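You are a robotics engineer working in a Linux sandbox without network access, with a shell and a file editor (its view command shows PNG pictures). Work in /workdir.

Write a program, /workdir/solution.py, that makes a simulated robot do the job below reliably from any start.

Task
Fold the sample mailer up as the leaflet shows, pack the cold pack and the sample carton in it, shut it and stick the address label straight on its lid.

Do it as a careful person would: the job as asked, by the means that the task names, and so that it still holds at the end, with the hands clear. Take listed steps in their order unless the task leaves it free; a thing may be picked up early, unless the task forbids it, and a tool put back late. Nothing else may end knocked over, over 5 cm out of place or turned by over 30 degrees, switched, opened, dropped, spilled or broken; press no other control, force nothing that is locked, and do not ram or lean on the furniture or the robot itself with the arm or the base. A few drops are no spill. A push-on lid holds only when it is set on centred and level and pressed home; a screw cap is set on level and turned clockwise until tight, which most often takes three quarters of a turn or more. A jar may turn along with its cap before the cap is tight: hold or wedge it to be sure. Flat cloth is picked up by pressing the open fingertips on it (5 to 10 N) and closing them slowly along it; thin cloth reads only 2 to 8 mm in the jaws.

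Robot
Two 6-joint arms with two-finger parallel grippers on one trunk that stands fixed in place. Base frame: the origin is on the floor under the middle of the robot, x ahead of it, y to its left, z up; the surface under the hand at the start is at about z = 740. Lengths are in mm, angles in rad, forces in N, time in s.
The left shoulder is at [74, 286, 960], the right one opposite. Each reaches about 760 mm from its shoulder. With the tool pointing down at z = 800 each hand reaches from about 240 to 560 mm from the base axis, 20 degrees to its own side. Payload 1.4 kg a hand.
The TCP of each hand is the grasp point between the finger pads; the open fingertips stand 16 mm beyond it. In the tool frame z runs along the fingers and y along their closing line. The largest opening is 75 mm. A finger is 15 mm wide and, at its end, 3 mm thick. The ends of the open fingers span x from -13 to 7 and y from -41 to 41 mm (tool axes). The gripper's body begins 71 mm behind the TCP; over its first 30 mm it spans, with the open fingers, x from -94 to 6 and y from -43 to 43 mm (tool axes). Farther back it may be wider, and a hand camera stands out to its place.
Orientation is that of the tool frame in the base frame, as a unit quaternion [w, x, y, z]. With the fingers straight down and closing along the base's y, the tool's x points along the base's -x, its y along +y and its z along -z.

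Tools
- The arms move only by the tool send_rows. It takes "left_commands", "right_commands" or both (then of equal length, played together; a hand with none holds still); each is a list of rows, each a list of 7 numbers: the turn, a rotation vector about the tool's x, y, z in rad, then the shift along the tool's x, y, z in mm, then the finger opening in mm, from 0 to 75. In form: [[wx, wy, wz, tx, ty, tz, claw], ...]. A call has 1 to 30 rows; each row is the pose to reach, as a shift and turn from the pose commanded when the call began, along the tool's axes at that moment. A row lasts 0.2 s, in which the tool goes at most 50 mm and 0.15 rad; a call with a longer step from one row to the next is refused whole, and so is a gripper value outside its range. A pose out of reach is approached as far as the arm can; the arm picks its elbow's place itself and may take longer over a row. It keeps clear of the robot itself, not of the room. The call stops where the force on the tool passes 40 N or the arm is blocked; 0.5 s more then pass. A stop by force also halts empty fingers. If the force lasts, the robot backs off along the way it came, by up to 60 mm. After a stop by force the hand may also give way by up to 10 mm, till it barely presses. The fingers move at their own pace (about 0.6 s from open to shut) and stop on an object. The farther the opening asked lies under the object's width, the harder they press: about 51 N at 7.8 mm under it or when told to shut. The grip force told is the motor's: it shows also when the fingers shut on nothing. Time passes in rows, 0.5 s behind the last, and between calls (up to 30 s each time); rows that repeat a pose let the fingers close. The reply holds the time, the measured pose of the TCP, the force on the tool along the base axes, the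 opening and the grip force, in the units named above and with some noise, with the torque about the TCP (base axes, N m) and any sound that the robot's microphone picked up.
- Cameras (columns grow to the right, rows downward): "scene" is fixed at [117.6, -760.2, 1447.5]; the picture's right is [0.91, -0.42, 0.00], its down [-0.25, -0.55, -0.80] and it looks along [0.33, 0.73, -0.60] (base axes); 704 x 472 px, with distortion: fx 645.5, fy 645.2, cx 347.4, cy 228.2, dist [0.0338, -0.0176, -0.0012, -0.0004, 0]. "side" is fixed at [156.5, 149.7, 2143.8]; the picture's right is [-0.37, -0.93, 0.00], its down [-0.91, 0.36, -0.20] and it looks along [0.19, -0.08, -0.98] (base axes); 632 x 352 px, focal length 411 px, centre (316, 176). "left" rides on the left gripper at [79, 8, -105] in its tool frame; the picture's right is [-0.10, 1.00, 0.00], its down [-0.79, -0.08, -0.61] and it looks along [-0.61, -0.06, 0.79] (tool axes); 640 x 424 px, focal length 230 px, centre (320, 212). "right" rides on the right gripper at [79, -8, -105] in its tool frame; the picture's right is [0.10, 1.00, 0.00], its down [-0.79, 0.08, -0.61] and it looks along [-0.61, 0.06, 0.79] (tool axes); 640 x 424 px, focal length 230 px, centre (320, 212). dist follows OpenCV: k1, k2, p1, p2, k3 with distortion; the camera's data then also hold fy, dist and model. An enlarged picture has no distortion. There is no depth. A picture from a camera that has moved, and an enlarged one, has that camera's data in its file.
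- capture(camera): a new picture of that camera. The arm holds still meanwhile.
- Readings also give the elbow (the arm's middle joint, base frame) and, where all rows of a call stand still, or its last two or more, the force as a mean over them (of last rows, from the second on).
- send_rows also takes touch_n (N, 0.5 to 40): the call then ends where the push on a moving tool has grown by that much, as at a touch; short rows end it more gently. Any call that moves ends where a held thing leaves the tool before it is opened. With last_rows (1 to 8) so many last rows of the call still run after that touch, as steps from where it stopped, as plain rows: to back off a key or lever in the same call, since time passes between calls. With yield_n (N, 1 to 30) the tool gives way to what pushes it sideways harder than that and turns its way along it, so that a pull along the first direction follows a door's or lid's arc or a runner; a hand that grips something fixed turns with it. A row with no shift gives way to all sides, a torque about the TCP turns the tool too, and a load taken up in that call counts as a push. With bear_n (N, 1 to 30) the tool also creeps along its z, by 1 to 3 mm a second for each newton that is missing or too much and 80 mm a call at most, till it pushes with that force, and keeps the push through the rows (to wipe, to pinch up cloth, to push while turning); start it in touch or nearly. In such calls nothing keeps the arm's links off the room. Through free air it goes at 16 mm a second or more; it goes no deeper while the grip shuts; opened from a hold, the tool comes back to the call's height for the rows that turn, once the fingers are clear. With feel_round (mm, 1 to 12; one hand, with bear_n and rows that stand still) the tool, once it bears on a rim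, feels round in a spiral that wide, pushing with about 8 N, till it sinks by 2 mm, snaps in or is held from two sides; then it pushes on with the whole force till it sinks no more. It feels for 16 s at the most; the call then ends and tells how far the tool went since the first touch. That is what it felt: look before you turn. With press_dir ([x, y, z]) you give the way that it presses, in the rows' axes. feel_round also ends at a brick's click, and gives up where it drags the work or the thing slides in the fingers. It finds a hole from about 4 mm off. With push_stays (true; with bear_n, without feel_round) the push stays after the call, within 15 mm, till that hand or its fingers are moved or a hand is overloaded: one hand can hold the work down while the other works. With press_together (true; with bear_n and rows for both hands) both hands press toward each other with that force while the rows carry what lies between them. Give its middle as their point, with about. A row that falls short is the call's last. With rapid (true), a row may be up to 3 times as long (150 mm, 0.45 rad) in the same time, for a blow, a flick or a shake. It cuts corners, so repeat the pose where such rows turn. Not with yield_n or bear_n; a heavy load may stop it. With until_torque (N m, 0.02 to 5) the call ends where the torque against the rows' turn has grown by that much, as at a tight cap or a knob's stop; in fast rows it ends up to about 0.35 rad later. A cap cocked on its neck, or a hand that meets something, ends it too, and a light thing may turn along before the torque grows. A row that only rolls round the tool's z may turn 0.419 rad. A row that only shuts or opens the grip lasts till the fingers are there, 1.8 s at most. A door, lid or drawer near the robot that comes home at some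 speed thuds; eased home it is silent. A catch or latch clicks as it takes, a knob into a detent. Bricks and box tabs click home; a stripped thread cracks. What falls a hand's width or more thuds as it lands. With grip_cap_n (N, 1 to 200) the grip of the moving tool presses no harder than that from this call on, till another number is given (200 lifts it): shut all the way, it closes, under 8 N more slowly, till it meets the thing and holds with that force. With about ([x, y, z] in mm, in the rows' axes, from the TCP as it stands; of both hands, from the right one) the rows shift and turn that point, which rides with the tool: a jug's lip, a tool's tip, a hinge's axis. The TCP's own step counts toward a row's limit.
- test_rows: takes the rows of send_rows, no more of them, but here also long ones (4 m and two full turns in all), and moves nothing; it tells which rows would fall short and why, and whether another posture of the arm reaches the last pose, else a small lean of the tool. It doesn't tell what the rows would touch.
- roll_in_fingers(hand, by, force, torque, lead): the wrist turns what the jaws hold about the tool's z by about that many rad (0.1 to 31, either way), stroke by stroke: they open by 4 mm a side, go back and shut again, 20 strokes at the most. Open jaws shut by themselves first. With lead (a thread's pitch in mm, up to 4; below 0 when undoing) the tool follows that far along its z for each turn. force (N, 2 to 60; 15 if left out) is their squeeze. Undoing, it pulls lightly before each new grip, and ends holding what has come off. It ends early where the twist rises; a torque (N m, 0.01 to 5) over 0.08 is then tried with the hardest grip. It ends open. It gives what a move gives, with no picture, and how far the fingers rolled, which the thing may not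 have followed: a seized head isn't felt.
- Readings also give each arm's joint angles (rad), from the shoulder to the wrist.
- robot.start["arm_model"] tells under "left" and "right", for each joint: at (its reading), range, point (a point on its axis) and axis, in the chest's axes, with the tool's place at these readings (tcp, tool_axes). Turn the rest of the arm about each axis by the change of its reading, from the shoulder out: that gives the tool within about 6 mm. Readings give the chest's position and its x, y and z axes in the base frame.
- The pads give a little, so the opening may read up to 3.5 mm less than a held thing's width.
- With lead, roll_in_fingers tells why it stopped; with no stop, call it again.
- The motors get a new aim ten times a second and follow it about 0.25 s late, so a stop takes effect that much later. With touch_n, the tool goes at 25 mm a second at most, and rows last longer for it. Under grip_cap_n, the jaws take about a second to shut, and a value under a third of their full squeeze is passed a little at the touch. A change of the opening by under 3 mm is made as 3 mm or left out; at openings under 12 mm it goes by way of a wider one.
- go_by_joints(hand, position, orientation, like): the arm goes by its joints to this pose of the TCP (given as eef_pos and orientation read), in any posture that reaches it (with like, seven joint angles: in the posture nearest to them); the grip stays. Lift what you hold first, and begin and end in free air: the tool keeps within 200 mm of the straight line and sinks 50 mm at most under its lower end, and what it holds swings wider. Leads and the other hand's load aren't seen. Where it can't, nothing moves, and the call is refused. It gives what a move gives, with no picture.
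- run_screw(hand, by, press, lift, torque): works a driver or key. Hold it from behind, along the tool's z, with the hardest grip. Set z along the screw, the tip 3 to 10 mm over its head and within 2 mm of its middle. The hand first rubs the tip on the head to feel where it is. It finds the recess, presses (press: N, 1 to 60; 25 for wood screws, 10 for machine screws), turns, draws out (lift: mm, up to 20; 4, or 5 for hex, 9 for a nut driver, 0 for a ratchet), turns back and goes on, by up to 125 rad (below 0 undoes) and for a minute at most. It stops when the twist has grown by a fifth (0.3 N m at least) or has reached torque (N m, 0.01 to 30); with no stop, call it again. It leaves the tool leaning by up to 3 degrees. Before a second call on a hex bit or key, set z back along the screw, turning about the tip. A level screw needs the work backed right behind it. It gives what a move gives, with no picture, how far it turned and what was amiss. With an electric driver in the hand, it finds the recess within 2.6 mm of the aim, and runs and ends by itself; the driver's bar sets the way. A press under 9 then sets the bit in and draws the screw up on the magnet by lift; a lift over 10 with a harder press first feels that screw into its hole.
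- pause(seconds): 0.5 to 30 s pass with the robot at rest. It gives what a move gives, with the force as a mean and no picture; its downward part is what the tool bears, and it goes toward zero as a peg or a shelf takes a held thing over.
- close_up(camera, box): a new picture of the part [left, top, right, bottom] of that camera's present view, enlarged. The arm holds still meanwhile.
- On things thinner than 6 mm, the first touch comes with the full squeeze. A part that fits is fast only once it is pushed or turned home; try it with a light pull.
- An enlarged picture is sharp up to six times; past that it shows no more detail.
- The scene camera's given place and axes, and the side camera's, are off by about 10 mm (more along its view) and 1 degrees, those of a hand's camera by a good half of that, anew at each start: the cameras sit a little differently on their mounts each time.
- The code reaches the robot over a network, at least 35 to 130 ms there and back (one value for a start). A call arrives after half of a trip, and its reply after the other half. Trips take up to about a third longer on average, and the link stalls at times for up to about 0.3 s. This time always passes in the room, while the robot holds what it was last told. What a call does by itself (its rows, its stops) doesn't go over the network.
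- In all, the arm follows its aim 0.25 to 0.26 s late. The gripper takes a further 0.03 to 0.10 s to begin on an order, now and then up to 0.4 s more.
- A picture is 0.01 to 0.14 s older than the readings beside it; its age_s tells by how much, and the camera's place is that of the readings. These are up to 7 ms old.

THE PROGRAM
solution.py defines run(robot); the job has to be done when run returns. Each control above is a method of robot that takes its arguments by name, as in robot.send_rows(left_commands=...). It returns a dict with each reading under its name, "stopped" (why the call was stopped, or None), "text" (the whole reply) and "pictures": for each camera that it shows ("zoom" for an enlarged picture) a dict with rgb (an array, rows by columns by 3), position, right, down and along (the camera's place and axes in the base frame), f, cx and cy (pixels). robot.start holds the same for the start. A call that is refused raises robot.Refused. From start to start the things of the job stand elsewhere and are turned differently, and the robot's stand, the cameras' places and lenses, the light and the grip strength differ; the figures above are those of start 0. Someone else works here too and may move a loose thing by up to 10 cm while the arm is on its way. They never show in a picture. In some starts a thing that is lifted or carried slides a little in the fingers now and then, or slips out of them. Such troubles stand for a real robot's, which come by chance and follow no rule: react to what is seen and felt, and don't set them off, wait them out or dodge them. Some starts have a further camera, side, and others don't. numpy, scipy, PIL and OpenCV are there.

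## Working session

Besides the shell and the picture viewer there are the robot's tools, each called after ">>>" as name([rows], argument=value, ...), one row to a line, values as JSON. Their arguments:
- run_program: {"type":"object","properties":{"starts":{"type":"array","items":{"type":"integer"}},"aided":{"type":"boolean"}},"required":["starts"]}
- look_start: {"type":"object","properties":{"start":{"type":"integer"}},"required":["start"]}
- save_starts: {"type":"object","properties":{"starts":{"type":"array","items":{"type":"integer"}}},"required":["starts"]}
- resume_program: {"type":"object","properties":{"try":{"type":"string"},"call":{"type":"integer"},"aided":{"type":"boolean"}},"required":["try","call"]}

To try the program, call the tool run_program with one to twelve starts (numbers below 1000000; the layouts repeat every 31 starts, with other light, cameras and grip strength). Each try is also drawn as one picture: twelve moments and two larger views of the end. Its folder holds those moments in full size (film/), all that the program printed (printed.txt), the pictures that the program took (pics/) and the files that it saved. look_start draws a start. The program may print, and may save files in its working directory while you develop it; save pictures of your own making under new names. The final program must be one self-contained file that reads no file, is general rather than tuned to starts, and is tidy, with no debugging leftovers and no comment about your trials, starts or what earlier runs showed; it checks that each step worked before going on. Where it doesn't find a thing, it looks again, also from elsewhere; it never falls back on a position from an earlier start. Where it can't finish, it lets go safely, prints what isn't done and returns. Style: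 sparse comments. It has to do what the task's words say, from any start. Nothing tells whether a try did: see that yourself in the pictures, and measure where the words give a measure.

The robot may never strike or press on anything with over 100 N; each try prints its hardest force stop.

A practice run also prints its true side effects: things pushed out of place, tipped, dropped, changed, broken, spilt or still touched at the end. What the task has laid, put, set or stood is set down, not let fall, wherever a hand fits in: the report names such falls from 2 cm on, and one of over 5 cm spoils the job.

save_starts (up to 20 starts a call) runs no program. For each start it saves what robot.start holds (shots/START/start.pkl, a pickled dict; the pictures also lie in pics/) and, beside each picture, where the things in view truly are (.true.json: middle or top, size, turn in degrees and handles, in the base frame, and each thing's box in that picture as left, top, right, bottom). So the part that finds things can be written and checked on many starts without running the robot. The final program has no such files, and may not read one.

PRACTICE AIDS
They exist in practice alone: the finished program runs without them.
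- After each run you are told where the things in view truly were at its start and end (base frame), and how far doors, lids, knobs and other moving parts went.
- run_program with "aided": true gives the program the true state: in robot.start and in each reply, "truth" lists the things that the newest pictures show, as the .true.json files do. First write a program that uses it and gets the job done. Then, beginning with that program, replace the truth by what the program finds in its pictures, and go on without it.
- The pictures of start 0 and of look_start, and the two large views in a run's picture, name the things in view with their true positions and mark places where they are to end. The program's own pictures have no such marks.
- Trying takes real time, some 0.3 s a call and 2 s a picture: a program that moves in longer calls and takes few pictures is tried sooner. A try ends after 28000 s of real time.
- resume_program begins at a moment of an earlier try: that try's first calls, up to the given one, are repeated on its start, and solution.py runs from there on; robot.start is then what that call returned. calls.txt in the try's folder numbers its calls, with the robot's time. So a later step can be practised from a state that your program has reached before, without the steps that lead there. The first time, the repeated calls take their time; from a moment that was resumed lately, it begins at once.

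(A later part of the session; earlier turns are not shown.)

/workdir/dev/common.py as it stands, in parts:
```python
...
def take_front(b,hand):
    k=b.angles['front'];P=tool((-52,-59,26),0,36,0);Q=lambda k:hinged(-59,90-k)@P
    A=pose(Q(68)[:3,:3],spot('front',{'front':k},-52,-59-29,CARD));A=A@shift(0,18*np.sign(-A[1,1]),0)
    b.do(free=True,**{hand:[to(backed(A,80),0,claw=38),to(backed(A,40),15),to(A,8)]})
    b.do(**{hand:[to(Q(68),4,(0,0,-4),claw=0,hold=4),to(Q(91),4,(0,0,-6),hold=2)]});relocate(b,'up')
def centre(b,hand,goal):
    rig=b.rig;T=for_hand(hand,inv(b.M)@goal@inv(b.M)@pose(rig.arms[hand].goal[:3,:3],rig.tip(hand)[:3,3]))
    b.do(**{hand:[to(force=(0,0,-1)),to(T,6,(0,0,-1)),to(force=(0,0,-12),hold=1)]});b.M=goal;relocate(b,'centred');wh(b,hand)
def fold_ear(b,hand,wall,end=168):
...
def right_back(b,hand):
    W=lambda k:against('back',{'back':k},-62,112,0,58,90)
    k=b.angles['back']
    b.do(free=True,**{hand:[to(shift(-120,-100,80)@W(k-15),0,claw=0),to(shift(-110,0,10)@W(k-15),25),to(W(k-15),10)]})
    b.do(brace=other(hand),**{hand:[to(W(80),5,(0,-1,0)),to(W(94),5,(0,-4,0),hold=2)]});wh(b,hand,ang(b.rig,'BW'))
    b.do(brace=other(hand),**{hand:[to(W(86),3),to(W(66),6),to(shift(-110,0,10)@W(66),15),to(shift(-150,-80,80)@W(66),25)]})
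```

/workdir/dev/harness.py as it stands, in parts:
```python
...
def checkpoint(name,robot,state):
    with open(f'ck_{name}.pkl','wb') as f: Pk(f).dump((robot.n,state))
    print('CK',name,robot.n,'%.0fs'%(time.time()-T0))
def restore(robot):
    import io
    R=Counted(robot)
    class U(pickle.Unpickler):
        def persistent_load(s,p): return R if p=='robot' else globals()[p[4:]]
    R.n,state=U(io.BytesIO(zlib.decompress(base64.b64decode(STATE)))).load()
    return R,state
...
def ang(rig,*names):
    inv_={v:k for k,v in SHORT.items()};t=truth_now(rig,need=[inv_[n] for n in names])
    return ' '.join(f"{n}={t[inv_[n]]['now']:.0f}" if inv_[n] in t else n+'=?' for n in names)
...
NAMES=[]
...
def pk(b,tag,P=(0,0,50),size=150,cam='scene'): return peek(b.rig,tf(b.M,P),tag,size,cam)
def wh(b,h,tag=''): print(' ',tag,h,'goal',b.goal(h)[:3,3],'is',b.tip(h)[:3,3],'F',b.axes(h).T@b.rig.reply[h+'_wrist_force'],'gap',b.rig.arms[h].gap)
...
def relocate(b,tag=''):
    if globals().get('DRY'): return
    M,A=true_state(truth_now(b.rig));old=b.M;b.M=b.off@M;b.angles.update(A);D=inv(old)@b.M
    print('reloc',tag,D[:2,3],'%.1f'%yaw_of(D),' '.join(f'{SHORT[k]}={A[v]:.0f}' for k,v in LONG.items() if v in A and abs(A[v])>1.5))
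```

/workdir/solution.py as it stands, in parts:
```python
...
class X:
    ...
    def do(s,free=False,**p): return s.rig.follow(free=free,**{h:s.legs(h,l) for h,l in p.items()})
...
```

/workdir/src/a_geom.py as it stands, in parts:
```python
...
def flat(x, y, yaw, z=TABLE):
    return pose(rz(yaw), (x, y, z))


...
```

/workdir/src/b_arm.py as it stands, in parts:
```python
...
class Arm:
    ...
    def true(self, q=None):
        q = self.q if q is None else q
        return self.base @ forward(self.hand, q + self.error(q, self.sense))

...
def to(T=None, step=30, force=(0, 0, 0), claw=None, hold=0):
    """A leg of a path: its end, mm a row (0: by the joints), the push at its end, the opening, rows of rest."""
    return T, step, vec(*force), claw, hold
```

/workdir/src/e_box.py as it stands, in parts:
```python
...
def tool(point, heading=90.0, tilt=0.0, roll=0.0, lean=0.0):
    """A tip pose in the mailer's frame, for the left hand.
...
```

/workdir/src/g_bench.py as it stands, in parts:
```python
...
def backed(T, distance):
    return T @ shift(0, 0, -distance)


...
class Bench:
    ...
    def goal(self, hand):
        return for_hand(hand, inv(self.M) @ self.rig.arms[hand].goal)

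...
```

```bash
cd /workdir && for f in e9 e21 e27 e28 e29 build dry opt mont; do echo "### $f"; cat dev/$f.py; done; ls shots/16 shots/16/pics; python3 -c "
import json,glob
for f in glob.glob('shots/16/pics/*scene*.true.json'):
    d=json.load(open(f))
    for t in (d if isinstance(d,list) else d.get('things',d)): print(t)
" | cut -c1-420
```

```text
### e9
def run(robot):
    robot,(rig,sv)=restore(robot);M=sv.blank()
    room=Room();room.edge=vec(0,228);room.blocks['feeder']=Block(flat(534,-265,-54),(58,70),78);goal=flat(385,20,-90)
    last=None
    for k in range(6):
        if np.linalg.norm((M-goal)[:2,3])<10 and abs(wrap(yaw_of(M)+90))<3.5: break
        for st in plan_strokes(room,M,goal):
            h,P=stroke_poses(room,M,*st)
            if h: break
        if last and last!=h: rig.follow(free=True,**{last:[to(park(last),0)]})
        last=h;rig.follow(free=True,**{h:[to(P[0],0,claw=0),to(raised(P[1],14),20),to(P[1],5)]})
        legs=[to(force=(0,0,-3.5))]+[to(B,9,1.6*unit((B-A)[:3,3])-(0,0,3.5)) for A,B in zip(P[1:],P[2:])]
        E=M@flat(*st[2][-1,:2],np.degrees(st[2][-1,2]),0);back=shift(*(8*E[:3,:2]@st[1]))@P[-1]
        rig.follow(**{h:legs+[to(hold=0,force=legs[-1][2]),to(back,8),to(raised(back,60),20),to(overlook(room,h,tf(E,(0,30,0))),0,claw=60,hold=2)]})
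        v=rig.look(h);M=levelled(v.pose@find_blank(v,E)[0]) if not globals().get('DRY') else E
        print(h,st[0],'want',E[:2,3],yaw_of(E),'got',M[:2,3],yaw_of(M));tell(robot)
    sv.moved(M)
    for h in(last,'right' if last=='left' else 'left'):
        sv.tour(h,2);rig.follow(free=True,**{h:[to(park(h),0,claw=0)]})
    print(sv.solve(),sv.places);N=sv.blank()
    rig.follow(free=True,left=[to(N@tool((-200,60,130),30,10,60),0)],right=[to(N@for_hand('right',tool((-60,-35,110),25,45,-90)),0)])
    checkpoint('placed',robot,(rig,sv))
    x=X(rig,sv.blank());H=tool((-45,-35,CARD),25,45,-90)
    x.do(right=[to(raised(H,15),20),to(H,4),to(H,force=(0,0,-14),hold=1)]);x.w('right','hold')
    def walk(panel,px,py,heading,roll,end,push=7,h='left'):
        a=lambda k:{panel:k};d=rz(heading)[:,0]
        P=lambda k,out=0,up=0:tool(spot(panel,a(k),px-out*d[0],py-out*d[1],0)+vec(0,0,up),heading,5,roll)
        F=lambda k:push*frame(panel,a(k))[:3,:3]@d
        x.do(free=True,**{h:[to(P(0,14,90),0,claw=0),to(P(0,14,15),20),to(P(0,14,-1.5),5)]})
        x.do(**{h:[to(P(0,2,-1.5),4),to(P(0,2,-1.5),force=F(0)+vec(0,0,-1),hold=1)]+[to(P(k,2),3,F(k)) for k in range(10,end+1,10)]});x.w(h,'walk')
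        x.do(**{h:[to(),to(P(end,20),10),to(P(end/2,25),20)]})
    walk('left back ear',-140.4,88,0,90,50);x.peek('ear')
    checkpoint('ear',robot,(rig,sv))
    S=lambda th,px,z,e:tool(spot('back',{'back':th},px,98,z),0,90-e,90)
    x.do(free=True,left=[to(S(0,-170,40,34),0),to(S(0,-160,0,34),8)])
    x.do(left=[to(S(0,-92,0,34),8),to(S(10,-90,0,33),3),to(S(20,-86,-2,30),3)]);x.w('left');x.peek('shovel',(-80,80,20),100)
    x.do(left=[to(S(25,-68,-4,28),5)]+[to(S(k,-68,-3,25),6) for k in range(35,121,10)]);x.w('left');x.w('right');x.peek('bw115')
    x.do(right=[to(),to(raised(backed(H,20),10),10),to(tool((-170,-30,50),50,35,-70),25),to(tool((-220,-20,120),70,20,-40),30)])
    x.do(left=[to(S(k,-68,-3,e),6) for k,e in((125,26),(135,28),(145,30),(155,33),(165,36),(175,38))]+[to(force=(0,0,-3),hold=2)]);x.w('left');x.peek('bw175')
    x.do(left=[to(S(k,-68,-3,e),10) for k,e in((160,35),(140,30),(120,26),(100,25),(80,25),(60,25))]+[to(S(60,-170,-3,25),20),to(raised(S(60,-200,-3,25),80),30,hold=3)]);x.peek('free')
    checkpoint('bw',robot,(rig,sv))
### e21
def hinged(y,k): return shift(0,y,0)@pose(rx(k))@shift(0,-y,0)
def hold(b,hand,H,force):
    g=b.goal(hand)
    if g[2,3]<30: b.do(**{hand:b.ease(hand)+[to(raised(g,25),12)]})
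    b.do(free=True,**{hand:[to(raised(H,45),0,claw=0)]});b.do(**{hand:b.press(H,force)})
def lift_ear(b,hand,wall,end=36):
    ear='left %s ear'%wall;y=84*(1 if wall=='back' else -1)
    P=lambda k,out=0,up=0:raised(tool(spot(ear,{ear:k},-140.4-out,y,0),0,8,90),up)
    F=lambda k:6*frame(ear,{ear:k})[:3,0];D=-2.5*UP
    b.do(free=True,**{hand:[to(P(0,16,90),0,claw=0),to(P(0,16,15),20),to(P(0,16,-1),5),to(force=D)]})
    b.do(brace=other(hand),**{hand:[to(P(0,2,-1),4,D+(2.5,0,0)),to(force=D+(4.5,0,0)),to(force=F(0)+D/2,hold=1),to(force=F(0))]+[to(P(k,2),3,F(k)) for k in np.linspace(9,end,4)]})
    wh(b,hand,'walk '+ang(b.rig,*NAMES))
    b.do(brace=other(hand),**{hand:[to(P(end,8),8),to(P(end,22),10),to(P(end/2,28),20)]});print('  rest',ang(b.rig,*NAMES))
def run(robot):
    robot,(rig,sv)=restore(robot)
    b=Bench(rig,sv.blank());anchor(b);NAMES[:]=['FW','BW','LBE']
    hold(b,'right',tool((-40,80,CARD),15,38,0),18)
    lift_ear(b,'left','back');relocate(b)
    ear='left back ear';G=frame(ear,{ear:32})@tool((-99,92,CARD/2),-5,90,90)
    n=G[:3,1]*np.sign(G[2,1]);wide=shift(*(12*n))@G
    b.do(free=True,left=[to(shift(-62,0,25)@wide,0,claw=34),to(shift(-58,0,0)@wide,10),to(wide,8)])
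    b.do(left=[to(G,4,claw=0,hold=3)]);wh(b,'left','shut '+ang(rig,*NAMES))
    hold(b,'right',tool((-20,-88,CARD),30,32,-30),12);wh(b,'right')
    checkpoint('pinch',robot,(rig,b))
    W=lambda k:(hinged(-59,k)@G,rx(k),(0,0,(b.moment('front',k)+40*np.cos(np.radians(k)))/151))
    b.sweep('left',[[W(10),W(20),W(30)],[W(40),W(50),W(60)],[W(70),W(78)]],step=12);pk(b,'lift',(0,0,80),220);wh(b,'right')
    b.bent('front',78)
    b.do(left=[to(hinged(-59,k)@G,15) for k in(68,58,48,38)])
    b.do(right=b.ease('right')+[to(hinged(-59,-15)@backed(b.goal('right'),20),8),to(raised(backed(b.goal('right'),60),30),20)]);pk(b,'off',(0,0,80),220)
    b.do(left=[to(hinged(-59,k)@G,12) for k in(28,18,8,0)]);wh(b,'left');relocate(b,'down')
    checkpoint('fw',robot,(rig,b))
### e27
def run(robot):
    robot,(rig,b)=restore(robot);NAMES[:]=['BW','LBE','RBE'];b.angles['back']=74
    sweep_back(b,first=False);b.angles['back']=88;relocate(b,'free');print(ang(rig,'BW'));checkpoint('bw',robot,(rig,b))
    take_front(b,'right');centre(b,'right',flat(385,20,-90));b.angles['front']=90
    checkpoint('held',robot,(rig,b));NAMES[:]=['BW','LBE']
    fold_ear(b,'left','back');relocate(b,'be');NAMES[:]=['BW','LFE']
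    fold_ear(b,'left','front',164);relocate(b,'fe');checkpoint('ears',robot,(rig,b))
    NAMES[:]=['BW','LO','LT','LI']
    tip_side(b,'right');b.bent('left outer',45);relocate(b,'tipped');wh(b,'right')
    b.angles['back']=74;right_back(b,'left');relocate(b,'righted');print(ang(rig,'BW'))
    checkpoint('tipped',robot,(rig,b))
    roll_in(b,'left');relocate(b,'end');checkpoint('left',robot,(rig,b))
### e28
def run(robot):
    robot,(rig,b)=restore(robot);b.angles['back']=19
    b.do(left=[to(raised(backed(b.goal('left'),30),60),20)],right=b.ease('right')+[to(raised(b.goal('right'),70),15)])
    take_front(b,'right');centre(b,'right',flat(385,20,-90));b.angles['front']=90;NAMES[:]=['LFE']
    fold_ear(b,'left','front',164);relocate(b,'fe');checkpoint('ears',robot,(rig,b))
    NAMES[:]=['LO','LT','LI'];hand='left';y=-12;lean=16
    def W(t1,t2,tilt,gap,s=25,pull=0.0):
        A={'left outer':t1,'left top':t2/2,'left inner':t2/2};F=frame('left inner',A)
        T=against('left inner',A,-158.1-s,y,0,tilt,90,lean) if t1+t2<190 else tool(spot('left inner',A,-158.1-s,y,0),0,tilt,90,lean)
        d=T[:3,1]*np.sign(T[0,1]);f=max(b.moment('top',t2/2)/(s+3),b.moment('outer',t1)/(s+3+63*max(0,np.cos(np.radians(t2))))*(t2<30))
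        return shift(*(-gap/2*d))@T,F[:3,:3],(-pull*f,0,f)
    G=b.goal('right');T=tool((-195,y,6),0,50,90,lean)
    b.do(right=[to(force=(0,0,-4)),to(about((-88,0,0),ry(-8))@G,5,hold=1)]);relocate(b,'lifted');pk(b,'lifted')
    b.do(free=True,left=[to(shift(-80,0,50)@T,0,claw=0),to(shift(-50,0,0)@T,12),to(T,8)])
    b.do(right=[to(G,5),to(force=(0,0,-12),hold=1)]);relocate(b,'set')
    b.sweep(hand,[[W(20,3,48,0,40),W(35,6,45,0,40),W(50,14,45,0,30)],[W(65,24,44,0),W(80,40,40,0)]],step=8)
    T,R,F=W(80,40,40,44);b.do(**{hand:[to(between(b.goal(hand),T,(i+1)/4),8,R@F,claw=11*(i+1)) for i in range(4)]})
    b.sweep(hand,[[W(88,62,34,44,pull=.2),W(90,90,26,44,pull=.3)],[W(90,110,20,44,28,pull=.2),W(90,128,14,44,32)]],step=7)
    checkpoint('down',b.rig.robot,(b.rig,b))
    E=tool((-84.8,y,26),0,0,90,lean)
    b.do(options={'grip_cap_n':10},**{hand:[to(between(b.goal(hand),E,.5),3,(0,0,-3),claw=26,hold=2)]});wh(b,hand,ang(b.rig,*NAMES))
    for c in (20,15,11,0):
        b.do(**{hand:[to(E,3,(0,0,-4),claw=c,hold=4)]});wh(b,hand,ang(b.rig,*NAMES))
    b.do(**{hand:[to(force=(0,0,-12),hold=4)]});wh(b,hand,ang(b.rig,*NAMES))
    b.do(options={'grip_cap_n':200},**{hand:[to(force=(0,0,-6)),to(),to(claw=30,hold=2),to(backed(E,70),15)]});pk(b,'done',(-80,0,50),110)
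### e29
def run(robot):
    robot,(rig,b)=restore(robot);hand='left';y=-10;lean=18
    P=lambda gap,z,tilt=0:tool((-89.8+gap/2,y,z),0,tilt,90,lean)
    def st(tag):
        t=truth_now(rig,['left wall top','left inner wall','back wall']);wh(b,hand,tag+' O %s T %s I %s BW %s'%tuple(t.get(k,{}).get('now') for k in('left outer wall','left wall top','left inner wall','back wall'))+' grip %s'%rig.reply['left_gripper_force'])
    b.do(**{hand:[to(P(44,28,6),4,(0,0,-3)),to(P(44,16),4,(0,0,-2),hold=1)]});st('deep')
    b.do(**{hand:[to(P(c,16),3,claw=c) for c in (36,28,20)]+[to(P(9.4,16),3,claw=0,hold=4)]});st('shut')
    b.do(**{hand:[to(P(9.4,16),3,claw=0,hold=4)]});st('shut')
    for i in range(3):
        b.do(**{hand:[to(claw=13,hold=6)]});st('eased')
        b.do(**{hand:[to(claw=0,hold=6)]});st('shut')
    b.do(**{hand:[to(claw=13,hold=4),to(claw=18,hold=4)]});st('open')
    b.do(**{hand:[to(claw=30,hold=2),to(backed(P(9.4,11),85),15)]});st('off')
    checkpoint('rolled',robot,(rig,b))
    T=tool((-85,-10,67),0,0,90,18)
    b.do(free=True,**{hand:[to(raised(T,25),0,claw=0),to(raised(T,8),8),to(T,3)]})
    for f in (8,16,26):
        b.do(**{hand:[to(force=(0,0,-f),hold=3)]});st('press%d'%f)
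    b.do(**{hand:b.ease(hand)+[to(raised(T,40),10)]});st('off')
### build
import sys,glob,base64,zlib
# build.py experiment.py [checkpoint.pkl]
s=''.join(open(f).read() for f in sorted(glob.glob('/workdir/src/?_*.py')))
if len(sys.argv)>1:
    s+=open('/workdir/dev/harness.py').read()
    s+='STATE=%r\n'%(base64.b64encode(zlib.compress(open(sys.argv[2],'rb').read())).decode() if len(sys.argv)>2 else None)
    s+=open('/workdir/dev/common.py').read()+open(sys.argv[1]).read()
compile(s,'solution.py','exec');open('/workdir/solution.py','w').write(s)
### dry
"""Plays solution.py against a kinematic stand-in: reach, joint ends, table, beam, other hand (true and commanded poses)."""
import sys,os,pickle,numpy as np
os.makedirs('/workdir/tmp/dry',exist_ok=True);os.chdir('/workdir/tmp/dry')
G={'__name__':'sol'};exec(compile(open('/workdir/solution.py').read(),'solution.py','exec'),G);globals().update({k:v for k,v in G.items() if not k.startswith('__')})
st=pickle.load(open(f'/workdir/shots/{sys.argv[1] if len(sys.argv)>1 else 16}/start.pkl','rb'))
say=print
class Fake:
    Refused=RuntimeError;start=st;n=0
    def __getattr__(s,k):
        def f(**a):
            r=dict(st);r['pictures']={k:st['pictures']['scene'] for k in('scene','side','zoom')}|{h:st['pictures'][h] for h in HANDS} if k in('capture','close_up') else {}
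            r['text']='';return r
        return f
rows=[0];AIM={}
lead0=Arm.lead
def lead(s,T,f):
    c=lead0(s,T,f);AIM[c.tobytes()]=s.aim.copy();return c
BALL=np.array([v for v in np.vstack([np.eye(3),-np.eye(3),[(a,b,c) for a in(-1,1) for b in(-1,1) for c in(-1,1)]])]);BALL=BALL/np.linalg.norm(BALL,axis=1)[:,None]
def cloud(h,q,claw):
    H=hull(claw);pts=links(h,q)[1]
    return np.vstack([tf(forward(h,q),H[H[:,2]<-45])]+[p+38*BALL for p in(pts[3],pts[4],.7*pts[3]+.3*pts[2])])
def send(s,commands,**o):
    n=max(len(c) for c in commands.values());rows[0]+=n;worst={}
    for i in range(n):
        P={};C={}
        for h,arm in s.arms.items():
            if h in commands: arm.command,arm.claw=commands[h][min(i,len(commands[h])-1)];arm.gap=arm.claw;arm.q=AIM.get(arm.command.tobytes(),arm.command)
            P[h]=cloud(h,arm.q,arm.claw);C[h]=cloud(h,arm.command,arm.claw)
            if h in commands:
                beam=lambda P:np.hypot(np.maximum(P[:,0]-165,0),np.maximum(abs(P[:,2]-835)-25,0)).min()
                for k,v,lim in(('margin',min(margin(h,forward(h,arm.q)),margin(h,forward(h,arm.command))+.05),.1),('table',P[h][:,2].min()-TABLE,-8),('beam',min(beam(P[h]),beam(C[h])),BEAM)):
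                    if v<min(lim,worst.get(h[0]+k,(99,))[0]): worst[h[0]+k]=(round(v,2),i)
        for k,Q in(('hands',P),('cmdhands',C)):
            v=np.linalg.norm(Q['left'][::2,None]-Q['right'][None,::2],axis=2).min()
            if v<min(35,worst.get(k,(99,))[0]): worst[k]=(round(v),i)
    if worst:
        f=sys._getframe();L=[]
        while f: L+=[f'{f.f_code.co_name}:{f.f_lineno}'] if f.f_code.co_filename=='solution.py' and f.f_code.co_name not in('follow','do','sweep') else [];f=f.f_back
        say('WARN',L[:2],n,{k:(float(a),b) for k,(a,b) in worst.items()})
    return True
BEAM=float(os.environ.get('BEAM',15))
Arm.lead=lead;Arm.band=lambda s,q:np.zeros(6);Rig.send=send;Rig.settle=lambda *a,**k:None;Arm.learn=lambda *a:None
Survey.add=lambda *a:True;Survey.solve=lambda *a:0
for k in('peek','tell','st','tipcam','where','keep','checkpoint','print','trace','wh','pk'): G[k]=lambda *a,**k:None
G['ang']=lambda *a:'';G['DRY']=True
G['run'](Fake());say('dry run done; rows',rows[0])
### opt
import glob,itertools,numpy as np
exec(''.join(open(f).read() for f in sorted(glob.glob('/workdir/src/?_*.py'))))
np.set_printoptions(precision=1,suppress=True,linewidth=200)
BALL=np.vstack([np.eye(3),-np.eye(3),[(a,b,c) for a in(-1,1) for b in(-1,1) for c in(-1,1)]]);BALL=BALL/np.linalg.norm(BALL,axis=1)[:,None]
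PLACES=((380,0),(405,0),(380,80),(405,80))
def cloud(h,q,claw,depth=45):
    H=hull(claw);pts=links(h,q)[1]
    return np.vstack([tf(forward(h,q),H[H[:,2]<-depth])]+[p+38*BALL for p in(pts[3],pts[4],.7*pts[3]+.3*pts[2])])
def poly_dist(Q,poly):
    A=poly;B=np.roll(poly,-1,0);d=B-A;t=np.clip(((Q[:,None]-A)*d).sum(-1)/(d*d).sum(-1),0,1)
    dist=np.linalg.norm(Q[:,None]-A-t[...,None]*d,axis=-1).min(1)
    cr=((A[:,1]>Q[:,None,1])!=(B[:,1]>Q[:,None,1]))&(Q[:,None,0]<d[:,0]*(Q[:,None,1]-A[:,1])/(d[:,1]+1e-12)+A[:,0])
    return np.where(cr.sum(1)%2,0,dist)
def dense(gap):
    P=[(x,s*(gap/2+t),-d) for d in range(0,88,6) for s in(-1,1) for t in(0,3+.2*d) for x in np.linspace(7,-13-.75*max(0,d-25),2+d//12)]
    P+=[(x,y,z) for x in np.linspace(-94,6,11) for y in np.linspace(-48,48,9) for z in(-87,-102,-117) if z==-87 or abs(y)==48 or x in(-94,6)]
    H=hull(gap);return np.vstack([P,H[H[:,2]<-118],H[-8:]])
def panels(T,angles,gap=0,skip=(),depth=25):
    H=dense(gap);P=tf(T,H[H[:,2]<-depth]);out={}
    for p in PANELS:
        F=frame(p,angles)
        if p in skip or abs(F[2,2]-1)<1e-6: continue
        Q=tf(inv(F),P);out[p]=np.hypot(poly_dist(Q[:,:2],PANELS[p][3]),Q[:,2]-CARD/2).min()
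    return out
def rate(hand,T,force=(0,0,0),states=(),gap=0,others=(),skip=(),places=PLACES,depth=25):
    """T, force in left-hand coordinates; others: poses of the other hand in its left-hand coordinates"""
    W=for_hand(hand,T);F=np.array(force)*(SIDE[hand],1,1);r=dict(joint=9,beam=999,hands=999)
    for x,y in places:
        M=flat(x,y,-90);q=inverse(hand,M@W)
        if q is None: return -9,{}
        c=q+jacobian(hand,q)@(M[:3,:3]@F)/STIFFNESS
        r['joint']=min(r['joint'],margin(hand,M@W),margin(hand,forward(hand,c))+.05)
        if r['joint']<0: return -9,{}
        P=np.vstack([cloud(hand,q,gap),cloud(hand,c,gap)])
        r['beam']=min(r['beam'],np.hypot(np.maximum(P[:,0]-165,0),np.maximum(abs(P[:,2]-835)-25,0)).min())
    for O in others:
        o=other(hand);qo=inverse(o,M@for_hand(o,O))
        if qo is not None: r['hands']=min(r['hands'],np.linalg.norm(cloud(hand,q,gap,20)[::2,None]-cloud(o,qo,0,20)[None,::2],axis=2).min())
    H=dense(gap);r['table']=tf(W,H[H[:,2]<-60])[:,2].min();r['panel']=999
    for a in states:
        d=panels(W,a,gap,skip,depth)
        if d and min(d.values())<r['panel']: r['panel']=min(d.values());r['which']=min(d,key=d.get)
    return min(r['joint']/.25,r['beam']/25,r['hands']/60,(r['table']+2)/14,r['panel']/18),{k:(v if isinstance(v,str) else round(float(v),2 if k=='joint' else 0)) for k,v in r.items()}
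def scan(hand,make,grid,n=5,**k):
    res=[(*rate(hand,make(*g),**k),g) for g in itertools.product(*grid)]
    for s,r,g in sorted(res,key=lambda t:-t[0])[:n]: print('%.2f'%s,g,r)
### mont
import sys,cv2,numpy as np
# mont.py out cols scale gamma files...
out,cols,sc,g=sys.argv[1],int(sys.argv[2]),float(sys.argv[3]),float(sys.argv[4])
ims=[]
for f in sys.argv[5:]:
    im=cv2.imread(f); im=(255*(im/255.)**g).astype(np.uint8)
    im=cv2.resize(im,None,fx=sc,fy=sc,interpolation=cv2.INTER_AREA if sc<1 else cv2.INTER_CUBIC)
    cv2.putText(im,f.split('/')[-1][:-4],(4,14),0,0.5,(0,255,255),1);ims.append(im)
H=max(i.shape[0] for i in ims);W=max(i.shape[1] for i in ims)
rows=(len(ims)+cols-1)//cols
M=np.zeros((H*rows,W*cols,3),np.uint8)
for k,i in enumerate(ims): M[k//cols*H:k//cols*H+i.shape[0],k%cols*W:k%cols*W+i.shape[1]]=i
cv2.imwrite(out,M)
shots/16:
pics
start.pkl

shots/16/pics:
000_left.json
000_left.png
000_left.true.json
000_right.json
000_right.png
000_right.true.json
000_scene.json
000_scene.png
000_scene.true.json
000_side.json
000_side.png
000_side.true.json
{'name': 'sample mailer', 'centre': [441.0, 112.0, 741.0], 'size': [176.0, 118.0, 3.0], 'yaw': -89.0, 'tilt': 0, 'foot_top_z': [740.0, 743.0], 'box': [266, 227, 368, 298]}
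{'name': 'cold pack', 'centre': [543.0, 429.0, 749.0], 'size': [100.0, 54.0, 18.0], 'yaw': 109.0, 'tilt': 0, 'foot_top_z': [740.0, 758.0], 'box': [395, 353, 459, 400]}
{'name': 'sample mailer inside', 'top': [445.0, 112.0, 743.0], 'size': [132.0, 91.0], 'yaw': -89.0}
{'name': 'sample carton', 'centre': [361.0, 412.0, 749.0], 'size': [96.0, 52.0, 19.0], 'yaw': 177.0, 'tilt': 0, 'foot_top_z': [740.0, 759.0], 'box': [442, 277, 492, 327]}
{'name': 'address label', 'centre': [485.0, -301.0, 816.0], 'size': [90.0, 44.0, 0.0], 'yaw': -54.0, 'tilt': 0, 'foot_top_z': [815.0, 816.0], 'box': [138, 163, 184, 175]}
{'name': 'sample mailer right front ear', 'centre': [355.0, -1.0, 741.0], 'handles': [[359.0, -22.0, 741.0]], 'moves': 'turns', 'axis': [-1.0, -0.02, 0.0], 'pivot': [352.0, 25.0, 741.0], 'now': -0.0, 'shut_open': [90.0, 0.0], 'box': [285, 207, 319, 227]}
{'name': 'sample mailer left front ear', 'centre': [349.0, 221.0, 741.0], 'handles': [[353.0, 242.0, 741.0]], 'moves': 'turns', 'axis': [1.0, 0.02, 0.0], 'pivot': [348.0, 195.0, 741.0], 'now': -0.0, 'shut_open': [90.0, 0.0], 'box': [368, 243, 401, 269]}
{'name': 'sample mailer left inner wall', 'centre': [437.0, 301.0, 741.0], 'handles': [[436.0, 324.0, 741.0]], 'moves': 'turns', 'axis': [1.0, 0.02, 0.0], 'pivot': [437.0, 270.0, 741.0], 'now': 0.0, 'shut_open': [90.0, 0.0], 'box': [366, 276, 423, 328]}
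{'name': 'sample mailer left wall top', 'centre': [437.0, 267.0, 741.0], 'moves': 'turns', 'axis': [1.0, 0.02, 0.0], 'pivot': [437.0, 263.0, 741.0], 'now': 0.0, 'shut_open': [90.0, 0.0], 'box': [363, 274, 397, 313]}
{'name': 'sample mailer left outer wall', 'centre': [438.0, 232.0, 741.0], 'moves': 'turns', 'axis': [1.0, 0.02, 0.0], 'pivot': [439.0, 200.0, 741.0], 'now': -0.0, 'shut_open': [90.0, 0.0], 'box': [335, 260, 395, 313]}
{'name': 'sample mailer front wall', 'centre': [351.0, 110.0, 741.0], 'moves': 'turns', 'axis': [-0.02, 1.0, 0.0], 'pivot': [382.0, 110.0, 741.0], 'now': 0.0, 'shut_open': [90.0, 0.0], 'box': [303, 212, 384, 260]}
{'name': 'sample mailer right wall top', 'centre': [445.0, -43.0, 741.0], 'moves': 'turns', 'axis': [-1.0, -0.02, 0.0], 'pivot': [445.0, -39.0, 741.0], 'now': 0.0, 'shut_open': [90.0, 0.0], 'box': [242, 215, 279, 246]}
{'name': 'sample mailer right outer wall', 'centre': [444.0, -8.0, 741.0], 'moves': 'turns', 'axis': [-1.0, -0.02, 0.0], 'pivot': [443.0, 24.0, 741.0], 'now': -0.0, 'shut_open': [90.0, 0.0], 'box': [242, 215, 301, 259]}
{'name': 'sample mailer right inner wall', 'centre': [446.0, -77.0, 741.0], 'handles': [[446.0, -100.0, 741.0]], 'moves': 'turns', 'axis': [-1.0, -0.02, 0.0], 'pivot': [445.0, -46.0, 741.0], 'now': 0.0, 'shut_open': [90.0, 0.0], 'box': [222, 206, 276, 245]}
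{'name': 'sample mailer left back ear', 'centre': [528.0, 225.0, 741.0], 'handles': [[523.0, 246.0, 741.0]], 'moves': 'turns', 'axis': [1.0, 0.02, 0.0], 'pivot': [530.0, 199.0, 741.0], 'now': 0.0, 'shut_open': [90.0, 0.0], 'box': [314, 298, 355, 326]}
{'name': 'sample mailer right back ear', 'centre': [533.0, 3.0, 741.0], 'handles': [[530.0, -18.0, 741.0]], 'moves': 'turns', 'axis': [-1.0, -0.02, 0.0], 'pivot': [534.0, 29.0, 741.0], 'now': 0.0, 'shut_open': [90.0, 0.0], 'box': [232, 250, 266, 278]}
```

View /workdir/start0/pics/000_scene.png

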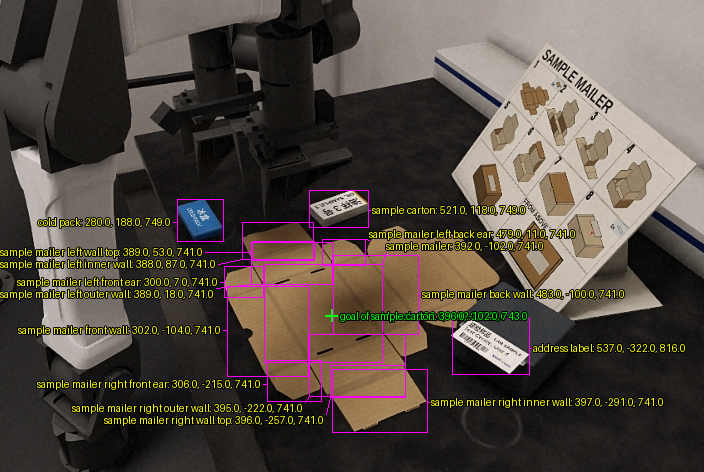

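```bash
cd /workdir && for r in 043 044 045; do echo "== $r"; cut -c1-190 runs/${r}_start16/printed.txt | head -40; done
```

```text
== 043
  deep LO=90 LT=99 LI=46 grip 0.6 left goal [-67.8  -6.   11. ] is [-67.6  -9.8   7.6] F [-1.6 -1.   1. ] gap 44.5
  36 LO=89 LT=98 LI=58 grip 1.9 left goal [-71.8  -6.   11. ] is [-71.9  -9.9   7.1] F [ 1.1  1.6 -0.8] gap 34.7
  28 LO=89 LT=94 LI=68 grip 5.4 left goal [-75.8  -6.   11. ] is [-75.6  -9.2   7.3] F [ 0.7  1.6 -1.3] gap 27.7
stopped: stopped in row 2 (left hand): the held thing left the tool; the commanded pose is now the measured one
  20 LO=89 LT=76 LI=94 grip 6.6 left goal [-79.3  -9.    7.4] is [-79.3  -9.    7.4] F [-0.8 -1.   0.4] gap 18.7
  shut LO=90 LT=69 LI=111 grip 54.7 left goal [-85.1  -6.   11. ] is [-84.6  -7.8   8. ] F [ 3.   1.  -0.8] gap 8.6
  cap15 LO=90 LT=69 LI=111 grip 19.1 left goal [-85.1  -6.   11. ] is [-84.6  -8.2   7.4] F [3.5 1.  2.1] gap 9.0
  cap7 LO=90 LT=69 LI=111 grip 6.7 left goal [-85.1  -6.   11. ] is [-84.1  -7.9   7.4] F [ 2.8  1.3 -0.1] gap 9.0
  down LO=90 LT=70 LI=110 grip 7.2 left goal [-85.1  -6.   11. ] is [-84.5  -8.7   7. ] F [2.8 1.4 3.8] gap 9.0
done ([393.0, 20.0, 742.0], -91.0, 0) FW=90 LFE=90 RFE=0 LBE=89 RBE=1 LO=90 LT=70 LI=109 RO=1 RT=1 RI=0
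== 044
  shut 89.8 76.1 104.2 grip 46.6[] left goal [-85.1  -6.   13. ] is [-83.9  -9.1   9.9] F [1.8 2.2 0.7] gap 8.6
  shut 89.8 76.0 104.3 grip 46.4[] left goal [-85.1  -6.   13. ] is [-83.7  -8.7   9.9] F [ 1.7  3.  -0.1] gap 8.6
ight_gripper_force: 55.1
right_joint angles: [0.627, 0.407, 0.0, 2.204, 0.11, 1.056, -0.812]
right_elbow: [160.9, -227.0, 1202.0]
left joints allow a turn about the tool's z of: [2.618, -1.571]
chest position: [-0.2, -0.2, 960.0]
chest axes: [[1.0, 0.0, 0.0001], [0.0, 1.0, 0.0], [-0.0001, 0.0, 1.0]]
  cap5 89.8 76.0 104.2 grip 9.3[] left goal [-85.1  -6.   13. ] is [-83.6  -8.8   9.8] F [ 0.9  0.7 -0.1] gap 9.4
  cap3 89.8 76.0 104.2 grip 5.8[] left goal [-85.1  -6.   13. ] is [-83.6  -8.8   9.8] F [ 2.3  1.  -0.3] gap 9.4
  cap1 89.8 76.0 104.2 grip 5.5[] left goal [-85.1  -6.   13. ] is [-84.   -9.5   9.3] F [1.2 1.2 0.9] gap 9.4
  off 89.6 78.8 100.5 grip 0.0[] left goal [-85.1 -29.4  92.7] is [-83.  -29.1  91.2] F [-0.   0.8 -0.7] gap 30.0
CK rolled 143 47s
  [145] ['heard: click, click']
  press6 89.6 80.5 98.8 grip 40.2['heard'] left goal [-84.  -6.  67.] is [-80.1  -6.8  65.5] F [0.9 0.  6.9] gap 0.0
  press12 89.6 84.5 94.8 grip 40.1[] left goal [-84.  -6.  67.] is [-80.7  -7.7  63.6] F [-0.1  0.2 13.3] gap 0.0
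  press20 89.6 87.0 92.3 grip 40.4[] left goal [-84.  -6.  67.] is [-80.8  -9.6  61.7] F [-0.1  1.  22.7] gap 0.0
  press28 89.6 90.2 90.2 grip 40.1[] left goal [-84.  -6.  67.] is [-82.6 -11.8  56.8] F [-0.   0.2 28.3] gap 0.0
press ([392.0, 20.0, 741.0], -91.0, 0) FW=90 BW=10 LFE=90 RFE=0 LBE=89 LO=90 LT=90 LI=90 RO=1 RT=1 RI=0
  off 89.5 90.3 89.1 grip 39.8[] left goal [-84.  -6. 107.] is [-81.4  -8.6 105. ] F [ 0.5  0.1 -1. ] gap 0.0
== 045
  deep O 88.2 T 58.4 I 86.0 BW 79.5 grip 0.0 left goal [-67.8 -10.   16. ] is [-68.  -12.   13.6] F [-1.   0.1  1.1] gap 44.9
  shut O 90.5 T 56.9 I 122.5 BW 81.1 grip 54.7 left goal [-85.1 -10.   16. ] is [-84.  -11.6  13.4] F [3.  2.7 0.1] gap 8.2
  shut O 90.5 T 57.0 I 122.5 BW 81.4 grip 55.2 left goal [-85.1 -10.   16. ] is [-84.2 -11.8  13.7] F [2.4 1.7 0.1] gap 8.2
  eased O 90.4 T 56.1 I 120.5 BW 81.6 grip 1.6 left goal [-85.1 -10.   16. ] is [-83.6 -10.6  14.3] F [ 1.7  1.4 -1.8] gap 11.7
  shut O 90.5 T 57.3 I 122.1 BW 81.7 grip 39.1 left goal [-85.1 -10.   16. ] is [-84.2 -11.2  13.9] F [2.3 1.3 0.2] gap 8.6
  eased O 90.3 T 55.8 I 119.2 BW 81.8 grip 1.2 left goal [-85.1 -10.   16. ] is [-83.1 -10.4  14.7] F [2.2 1.5 0.2] gap 13.3
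  shut O 90.4 T 57.4 I 122.1 BW 81.9 grip 42.6 left goal [-85.1 -10.   16. ] is [-84.2 -10.4  14.7] F [1.8 1.9 0.2] gap 8.6
  eased O 90.2 T 56.5 I 118.6 BW 81.9 grip 0.9 left goal [-85.1 -10.   16. ] is [-82.8 -10.5  14.7] F [ 1.7  0.8 -0.4] gap 13.3
  shut O 90.4 T 57.9 I 121.6 BW 82.0 grip 33.7 left goal [-85.1 -10.   16. ] is [-84.  -10.7  14.6] F [ 2.8  1.4 -0.1] gap 8.6
  open O 90.0 T 55.9 I 116.8 BW 82.0 grip 1.0 left goal [-85.1 -10.   16. ] is [-82.7 -10.5  14.7] F [ 1.4  0.6 -1.2] gap 17.6
  off O 51.8 T 33.2 I 72.8 BW None grip 0.0 left goal [-85.1 -36.3  91.8] is [-83.8 -34.5  92.9] F [-0.2 -0.  -1.3] gap 29.6
CK rolled 215 253s
  press8 O 50.6 T 35.9 I 82.2 BW 82.1 grip 42.2 left goal [-85. -10.  67.] is [-83.3 -10.1  67. ] F [ 0.  -0.5 10.8] gap 0.0
  press16 O 55.8 T 35.8 I 82.3 BW 82.9 grip 42.4 left goal [-85. -10.  67.] is [-78.6 -10.1  65.5] F [ 0.1 -0.5 19.2] gap 0.0
  press26 O 64.3 T 35.7 I 82.2 BW 86.6 grip 41.8 left goal [-85. -10.  67.] is [-72.5 -15.3  56.9] F [ 0.8 -1.  24.9] gap 0.0
  off O 51.8 T 33.2 I 72.8 BW None grip 42.3 left goal [-85. -10. 107.] is [-80.  -10.8 106.7] F [-0.4  0.5 -0.8] gap 0.0
```

```bash
cd /workdir && cat > dev/e30.py <<'EOF'
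def run(robot):
    robot,(rig,b)=restore(robot);b.angles['back']=83
    take_front(b,'left');centre(b,'left',flat(385,20,-90));b.angles['front']=90
    NAMES[:]=['BW','RBE']
    fold_ear(b,'right','back',160);relocate(b,'be');NAMES[:]=['BW','RFE']
    fold_ear(b,'right','front',160);relocate(b,'fe')
    b.angles['back']=min(b.angles['back'],74);right_back(b,'right');relocate(b,'righted');print(ang(rig,'BW'))
    checkpoint('ears',robot,(rig,b));NAMES[:]=['FW','BW','RFE','RBE']
    P=lambda z,y=8:tool((-85,y,z),0,0,90,26)
    b.do(free=True,right=[to(backed(P(20),110),0,claw=44),to(backed(P(20),50),15),to(P(20),6,hold=1)]);wh(b,'right',ang(rig,*NAMES));pk(b,'over',(60,0,50),110)
    b.do(options={'grip_cap_n':12},right=[to(claw=0,hold=8)]);wh(b,'right',ang(rig,*NAMES))
    for z,f in((15,6),(10,12),(7,16)):
        b.do(right=[to(P(z),3,(0,0,-f),hold=2)]);wh(b,'right',ang(rig,*NAMES))
    b.do(options={'grip_cap_n':200},right=[to(force=(0,0,-10),hold=5)]);wh(b,'right',ang(rig,*NAMES))
    b.do(left=[to(),to(claw=30,hold=3),to(backed(b.goal('left'),70),12)]);wh(b,'right',ang(rig,*NAMES));pk(b,'held',(60,0,50),110);relocate(b,'held')
    checkpoint('both',robot,(rig,b))
EOF
python3 dev/build.py dev/e30.py runs/040_start16/ck_bw.pkl && python3 dev/dry.py
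```

```text
clear  ['l: front=1 left front ear=1', 'r: right wing=2 right front ear=14']
clear  ['l: front=1 floor=46', 'r: right front ear=10 front=11']
dry run done; rows 281
```

>>> resume_program(try="040_start16", call=131, aided=true)

```text
start 16: the program ran to its end; ended at 317 s after 64 calls; force stops 0; side effects: parcel right front ear is still touched; picture: runs/046_start16/film.png
truly, at the start (base frame, mm): sample mailer middle [441.0, 112.0, 741.0], turned -89.0 degrees; cold pack middle [543.0, 429.0, 749.0], turned 109.0 degrees; sample mailer inside top [445.0, 112.0, 743.0], turned -89.0 degrees; sample carton middle [361.0, 412.0, 749.0], turned 177.0 degrees; address label middle [485.0, -301.0, 816.0], turned -54.0 degrees; sample mailer right front ear middle [355.0, -1.0, 741.0], turned to -0.0 degrees (shut 90.0, open 0.0); sample mailer left front ear middle [349.0, 221.0, 741.0], turned to -0.0 degrees (shut 90.0, open 0.0); sample mailer left inner wall middle [437.0, 301.0, 741.0], turned to 0.0 degrees (shut 90.0, open 0.0); sample mailer left wall top middle [437.0, 267.0, 741.0], turned to 0.0 degrees (shut 90.0, open 0.0); sample mailer left outer wall middle [438.0, 232.0, 741.0], turned to -0.0 degrees (shut 90.0, open 0.0); sample mailer front wall middle [351.0, 110.0, 741.0], turned to 0.0 degrees (shut 90.0, open 0.0); sample mailer right wall top middle [445.0, -43.0, 741.0], turned to 0.0 degrees (shut 90.0, open 0.0); sample mailer right outer wall middle [444.0, -8.0, 741.0], turned to -0.0 degrees (shut 90.0, open 0.0); sample mailer right inner wall middle [446.0, -77.0, 741.0], turned to 0.0 degrees (shut 90.0, open 0.0); sample mailer left back ear middle [528.0, 225.0, 741.0], turned to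 0.0 degrees (shut 90.0, open 0.0); sample mailer right back ear middle [533.0, 3.0, 741.0], turned to 0.0 degrees (shut 90.0, open 0.0)
truly, at the end (base frame, mm): sample mailer middle [385.0, 47.0, 741.0], turned -83.0 degrees; cold pack middle [543.0, 429.0, 749.0], turned 109.0 degrees; sample mailer inside top [389.0, 48.0, 743.0], turned -83.0 degrees; sample carton middle [361.0, 412.0, 749.0], turned 177.0 degrees; address label middle [483.0, -305.0, 816.0], turned -52.0 degrees; sample mailer right front ear middle [364.0, -40.0, 771.0], turned to 93.0 degrees (shut 90.0, open 0.0); sample mailer right back ear middle [442.0, -46.0, 777.0], turned to 57.6 degrees (shut 90.0, open 0.0); sample mailer right outer wall middle [399.0, -72.0, 741.0], turned to 0.0 degrees (shut 90.0, open 0.0); sample mailer right wall top middle [403.0, -107.0, 742.0], turned to 0.8 degrees (shut 90.0, open 0.0); sample mailer left front ear middle [315.0, 151.0, 772.0], turned to 0.0 degrees (shut 90.0, open 0.0); sample mailer front wall middle [328.0, 40.0, 773.0], turned to 92.4 degrees (shut 90.0, open 0.0); sample mailer back wall middle [453.0, 55.0, 772.0], turned to 74.4 degrees (shut 90.0, open 0.0); sample mailer right inner wall middle [407.0, -141.0, 742.0], turned to -0.1 degrees (shut 90.0, open 0.0); sample mailer left outer wall middle [372.0, 166.0, 742.0], turned to 0.1 degrees (shut 90.0, open 0.0); sample mailer right lid wing middle [489.0, -42.0, 858.0], turned to -1.4 degrees (shut 90.0, open 0.0); sample mailer left wall top middle [368.0, 201.0, 742.0], turned to 1.0 degrees (shut 90.0, open 0.0)
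truly, parts that move: sample mailer right front ear turns from 90 (shut) to 0 (open) degrees: -0 at the start, -0 to 170.8 on the way, 93 at the end; sample mailer left front ear turns from 90 (shut) to 0 (open) degrees: -0 at the start, -0 to -0 on the way, 0 at the end; sample mailer left inner wall turns from 90 (shut) to 0 (open) degrees: 0 at the start, 0 to 1 on the way, 0.9 at the end; sample mailer left wall top turns from 90 (shut) to 0 (open) degrees: 0 at the start, 0 to 1.3 on the way, 1 at the end; sample mailer left outer wall turns from 90 (shut) to 0 (open) degrees: -0 at the start, -1.5 to 0.6 on the way, 0.1 at the end; sample mailer front wall turns from 90 (shut) to 0 (open) degrees: 0 at the start, 0 to 92.7 on the way, 92.4 at the end; sample mailer right wall top turns from 90 (shut) to 0 (open) degrees: 0 at the start, 0 to 0.8 on the way, 0.8 at the end; sample mailer right outer wall turns from 90 (shut) to 0 (open) degrees: -0 at the start, -0 to 1.4 on the way, 0 at the end
reloc up [15.7  5.8] -0.2 FW=89 LBE=-11 RBE=-15
reloc centred [ 4.7 -0.6] -0.3 FW=89 LBE=-11 RBE=-15
   left goal [-58.6 -58.7  38.5] is [-55.2 -60.9  37.7] F [3.7 0.3 5.7] gap 2.7
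  at [-123.   40.   17.] lag [-15. -33.  31.] F [0.2 0.  0.9] BW=? RBE=-3
  at [-82.  19.  18.] lag [-27. -32.   4.] F [ 0.2 -2.   4.5] BW=? RBE=30
  at [-56.  29.  12.] lag [ 16. -34. -17.] F [-1.1 -2.   5.9] BW=87 RBE=117
  at [-48.  40.  11.] lag [-16.  -9. -18.] F [ 1.3 -2.   4.3] BW=80 RBE=77
backear ([387.0, 48.0, 742.0], -82.0, 0) FW=92 BW=80 LFE=0 RFE=0 RBE=76 LO=0 LT=1 RO=0 RT=1 RI=-0 RW=-1
reloc be [-30.4  -0.1] 7.2 FW=92 LBE=-11 RBE=58
  at [-123.  -38.   18.] lag [-2. -0.  2.] F [0.2 0.  0.9] BW=80 RFE=41
  at [-83. -16.  17.] lag [-2.  2. -3.] F [0.2 0.  2.2] BW=80 RFE=106
  at [-58. -25.  17.] lag [-4.  0. -8.] F [0.1 0.2 2.4] BW=73 RFE=151
  at [-49. -36.  17.] lag [-2. -0. -7.] F [-0.2  0.4  2. ] BW=73 RFE=171
frontear ([385.0, 47.0, 741.0], -83.0, 0) FW=92 BW=73 LFE=0 RFE=171 LBE=-11 RBE=82 LO=0 LT=1 RO=0 RT=1 RI=-0
reloc fe [ 0.4 -0.6] -0.4 FW=92 LBE=-11 RFE=89 RBE=58
  BW=90 right goal [-62.   63.8  54.8] is [-79.8  69.4  50.4] F [-8.2  5.1 -0.7] gap 0.0
reloc righted [-0.3  0.3] 0.0 FW=92 BW=74 LBE=-11 RFE=89
BW=74
CK ears 178 163s
  FW=92 BW=74 RFE=89 RBE=58 right goal [-85.   8.  20.] is [-83.3   5.   17.8] F [-1.4 -1.8  0.5] gap 44.5
over ([385.0, 47.0, 741.0], -83.0, 0) FW=92 BW=74 LFE=0 RFE=89 RBE=58 LO=0 LT=1 RO=0 RT=1 RI=-0 RW=-1
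  FW=92 BW=74 RFE=89 RBE=58 right goal [-85.   8.  20.] is [-82.7   7.2  18.3] F [-1.7 -1.1  1.6] gap 11.3
  FW=92 BW=74 RFE=93 RBE=58 right goal [-85.   8.  15.] is [-83.5   6.8  16.5] F [ 0.4 -1.2 10.7] gap 2.0
  FW=92 BW=74 RFE=93 RBE=58 right goal [-85.   8.  10.] is [-82.4   5.5  14.5] F [ 0.2 -2.2 20. ] gap 2.0
  FW=92 BW=74 RFE=93 RBE=58 right goal [-85.   8.   7.] is [-82.4   5.   13.6] F [-1.2 -3.1 26. ] gap 2.0
  FW=92 BW=74 RFE=93 RBE=58 right goal [-85.   8.   7.] is [-82.    6.3  15.4] F [-0.  -3.2 20.7] gap 2.0
  FW=92 BW=74 RFE=93 RBE=58 right goal [-85.   8.   7.] is [-82.1   6.3  15.4] F [ 0.1 -4.2 21.4] gap 2.0
held ([385.0, 47.0, 741.0], -83.0, 0) FW=92 BW=74 LFE=0 RFE=93 RBE=58 LO=0 LT=1 RO=0 RT=1 RI=-0 RW=-1
reloc held [ 0.1 -0.3] -0.0 FW=92 BW=74 RFE=93 RBE=58
CK both 195 197s
```

```bash
cd /workdir && head -8 runs/046_start16/printed.txt | cut -c1-200; ls runs/046_start16 runs/046_start16/film; sed -n 128,152p runs/046_start16/calls.txt | cut -c1-120; python3 dev/mont.py tmp/m.png 2 0.7 0.7 runs/046_start16/v0*.jpg
```

```text
reloc up [15.7  5.8] -0.2 FW=89 LBE=-11 RBE=-15
reloc centred [ 4.7 -0.6] -0.3 FW=89 LBE=-11 RBE=-15
   left goal [-58.6 -58.7  38.5] is [-55.2 -60.9  37.7] F [3.7 0.3 5.7] gap 2.7
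  at [-123.   40.   17.] lag [-15. -33.  31.] F [0.2 0.  0.9] BW=? RBE=-3
  at [-82.  19.  18.] lag [-27. -32.   4.] F [ 0.2 -2.   4.5] BW=? RBE=30
  at [-56.  29.  12.] lag [ 16. -34. -17.] F [-1.1 -2.   5.9] BW=87 RBE=117
  at [-48.  40.  11.] lag [-16.  -9. -18.] F [ 1.3 -2.   4.3] BW=80 RBE=77
backear ([387.0, 48.0, 742.0], -82.0, 0) FW=92 BW=80 LFE=0 RFE=0 RBE=76 LO=0 LT=1 RO=0 RT=1 RI=-0 RW=-1
runs/046_start16:
calls.txt
ck_both.pkl
ck_ears.pkl
film
film.png
pics
printed.txt
solution.py
v00_backear.jpg
v01_frontear.jpg
v02_over.jpg
v03_held.jpg

runs/046_start16/film:
00_207s.png
01_220s.png
02_237s.png
03_252s.png
04_252s.png
05_255s.png
06_264s.png
07_271s.png
08_285s.png
09_286s.png
10_304s.png
11_317s.png
128 239.9 s close_up
129 240.0 s capture
130 240.1 s capture
131 240.2 s close_up
132 246.5 s send_rows
133 252.1 s send_rows
134 252.4 s capture
135 252.5 s capture
136 252.6 s close_up
137 254.8 s send_rows
138 254.9 s capture
139 255.0 s capture
140 255.1 s close_up
141 258.7 s send_rows
142 261.4 s send_rows
143 261.5 s capture
144 261.6 s capture
145 261.6 s close_up
146 263.7 s send_rows
147 263.9 s capture
148 264.0 s capture
149 264.1 s close_up
150 265.7 s send_rows
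151 265.8 s capture
152 267.1 s send_rows
```

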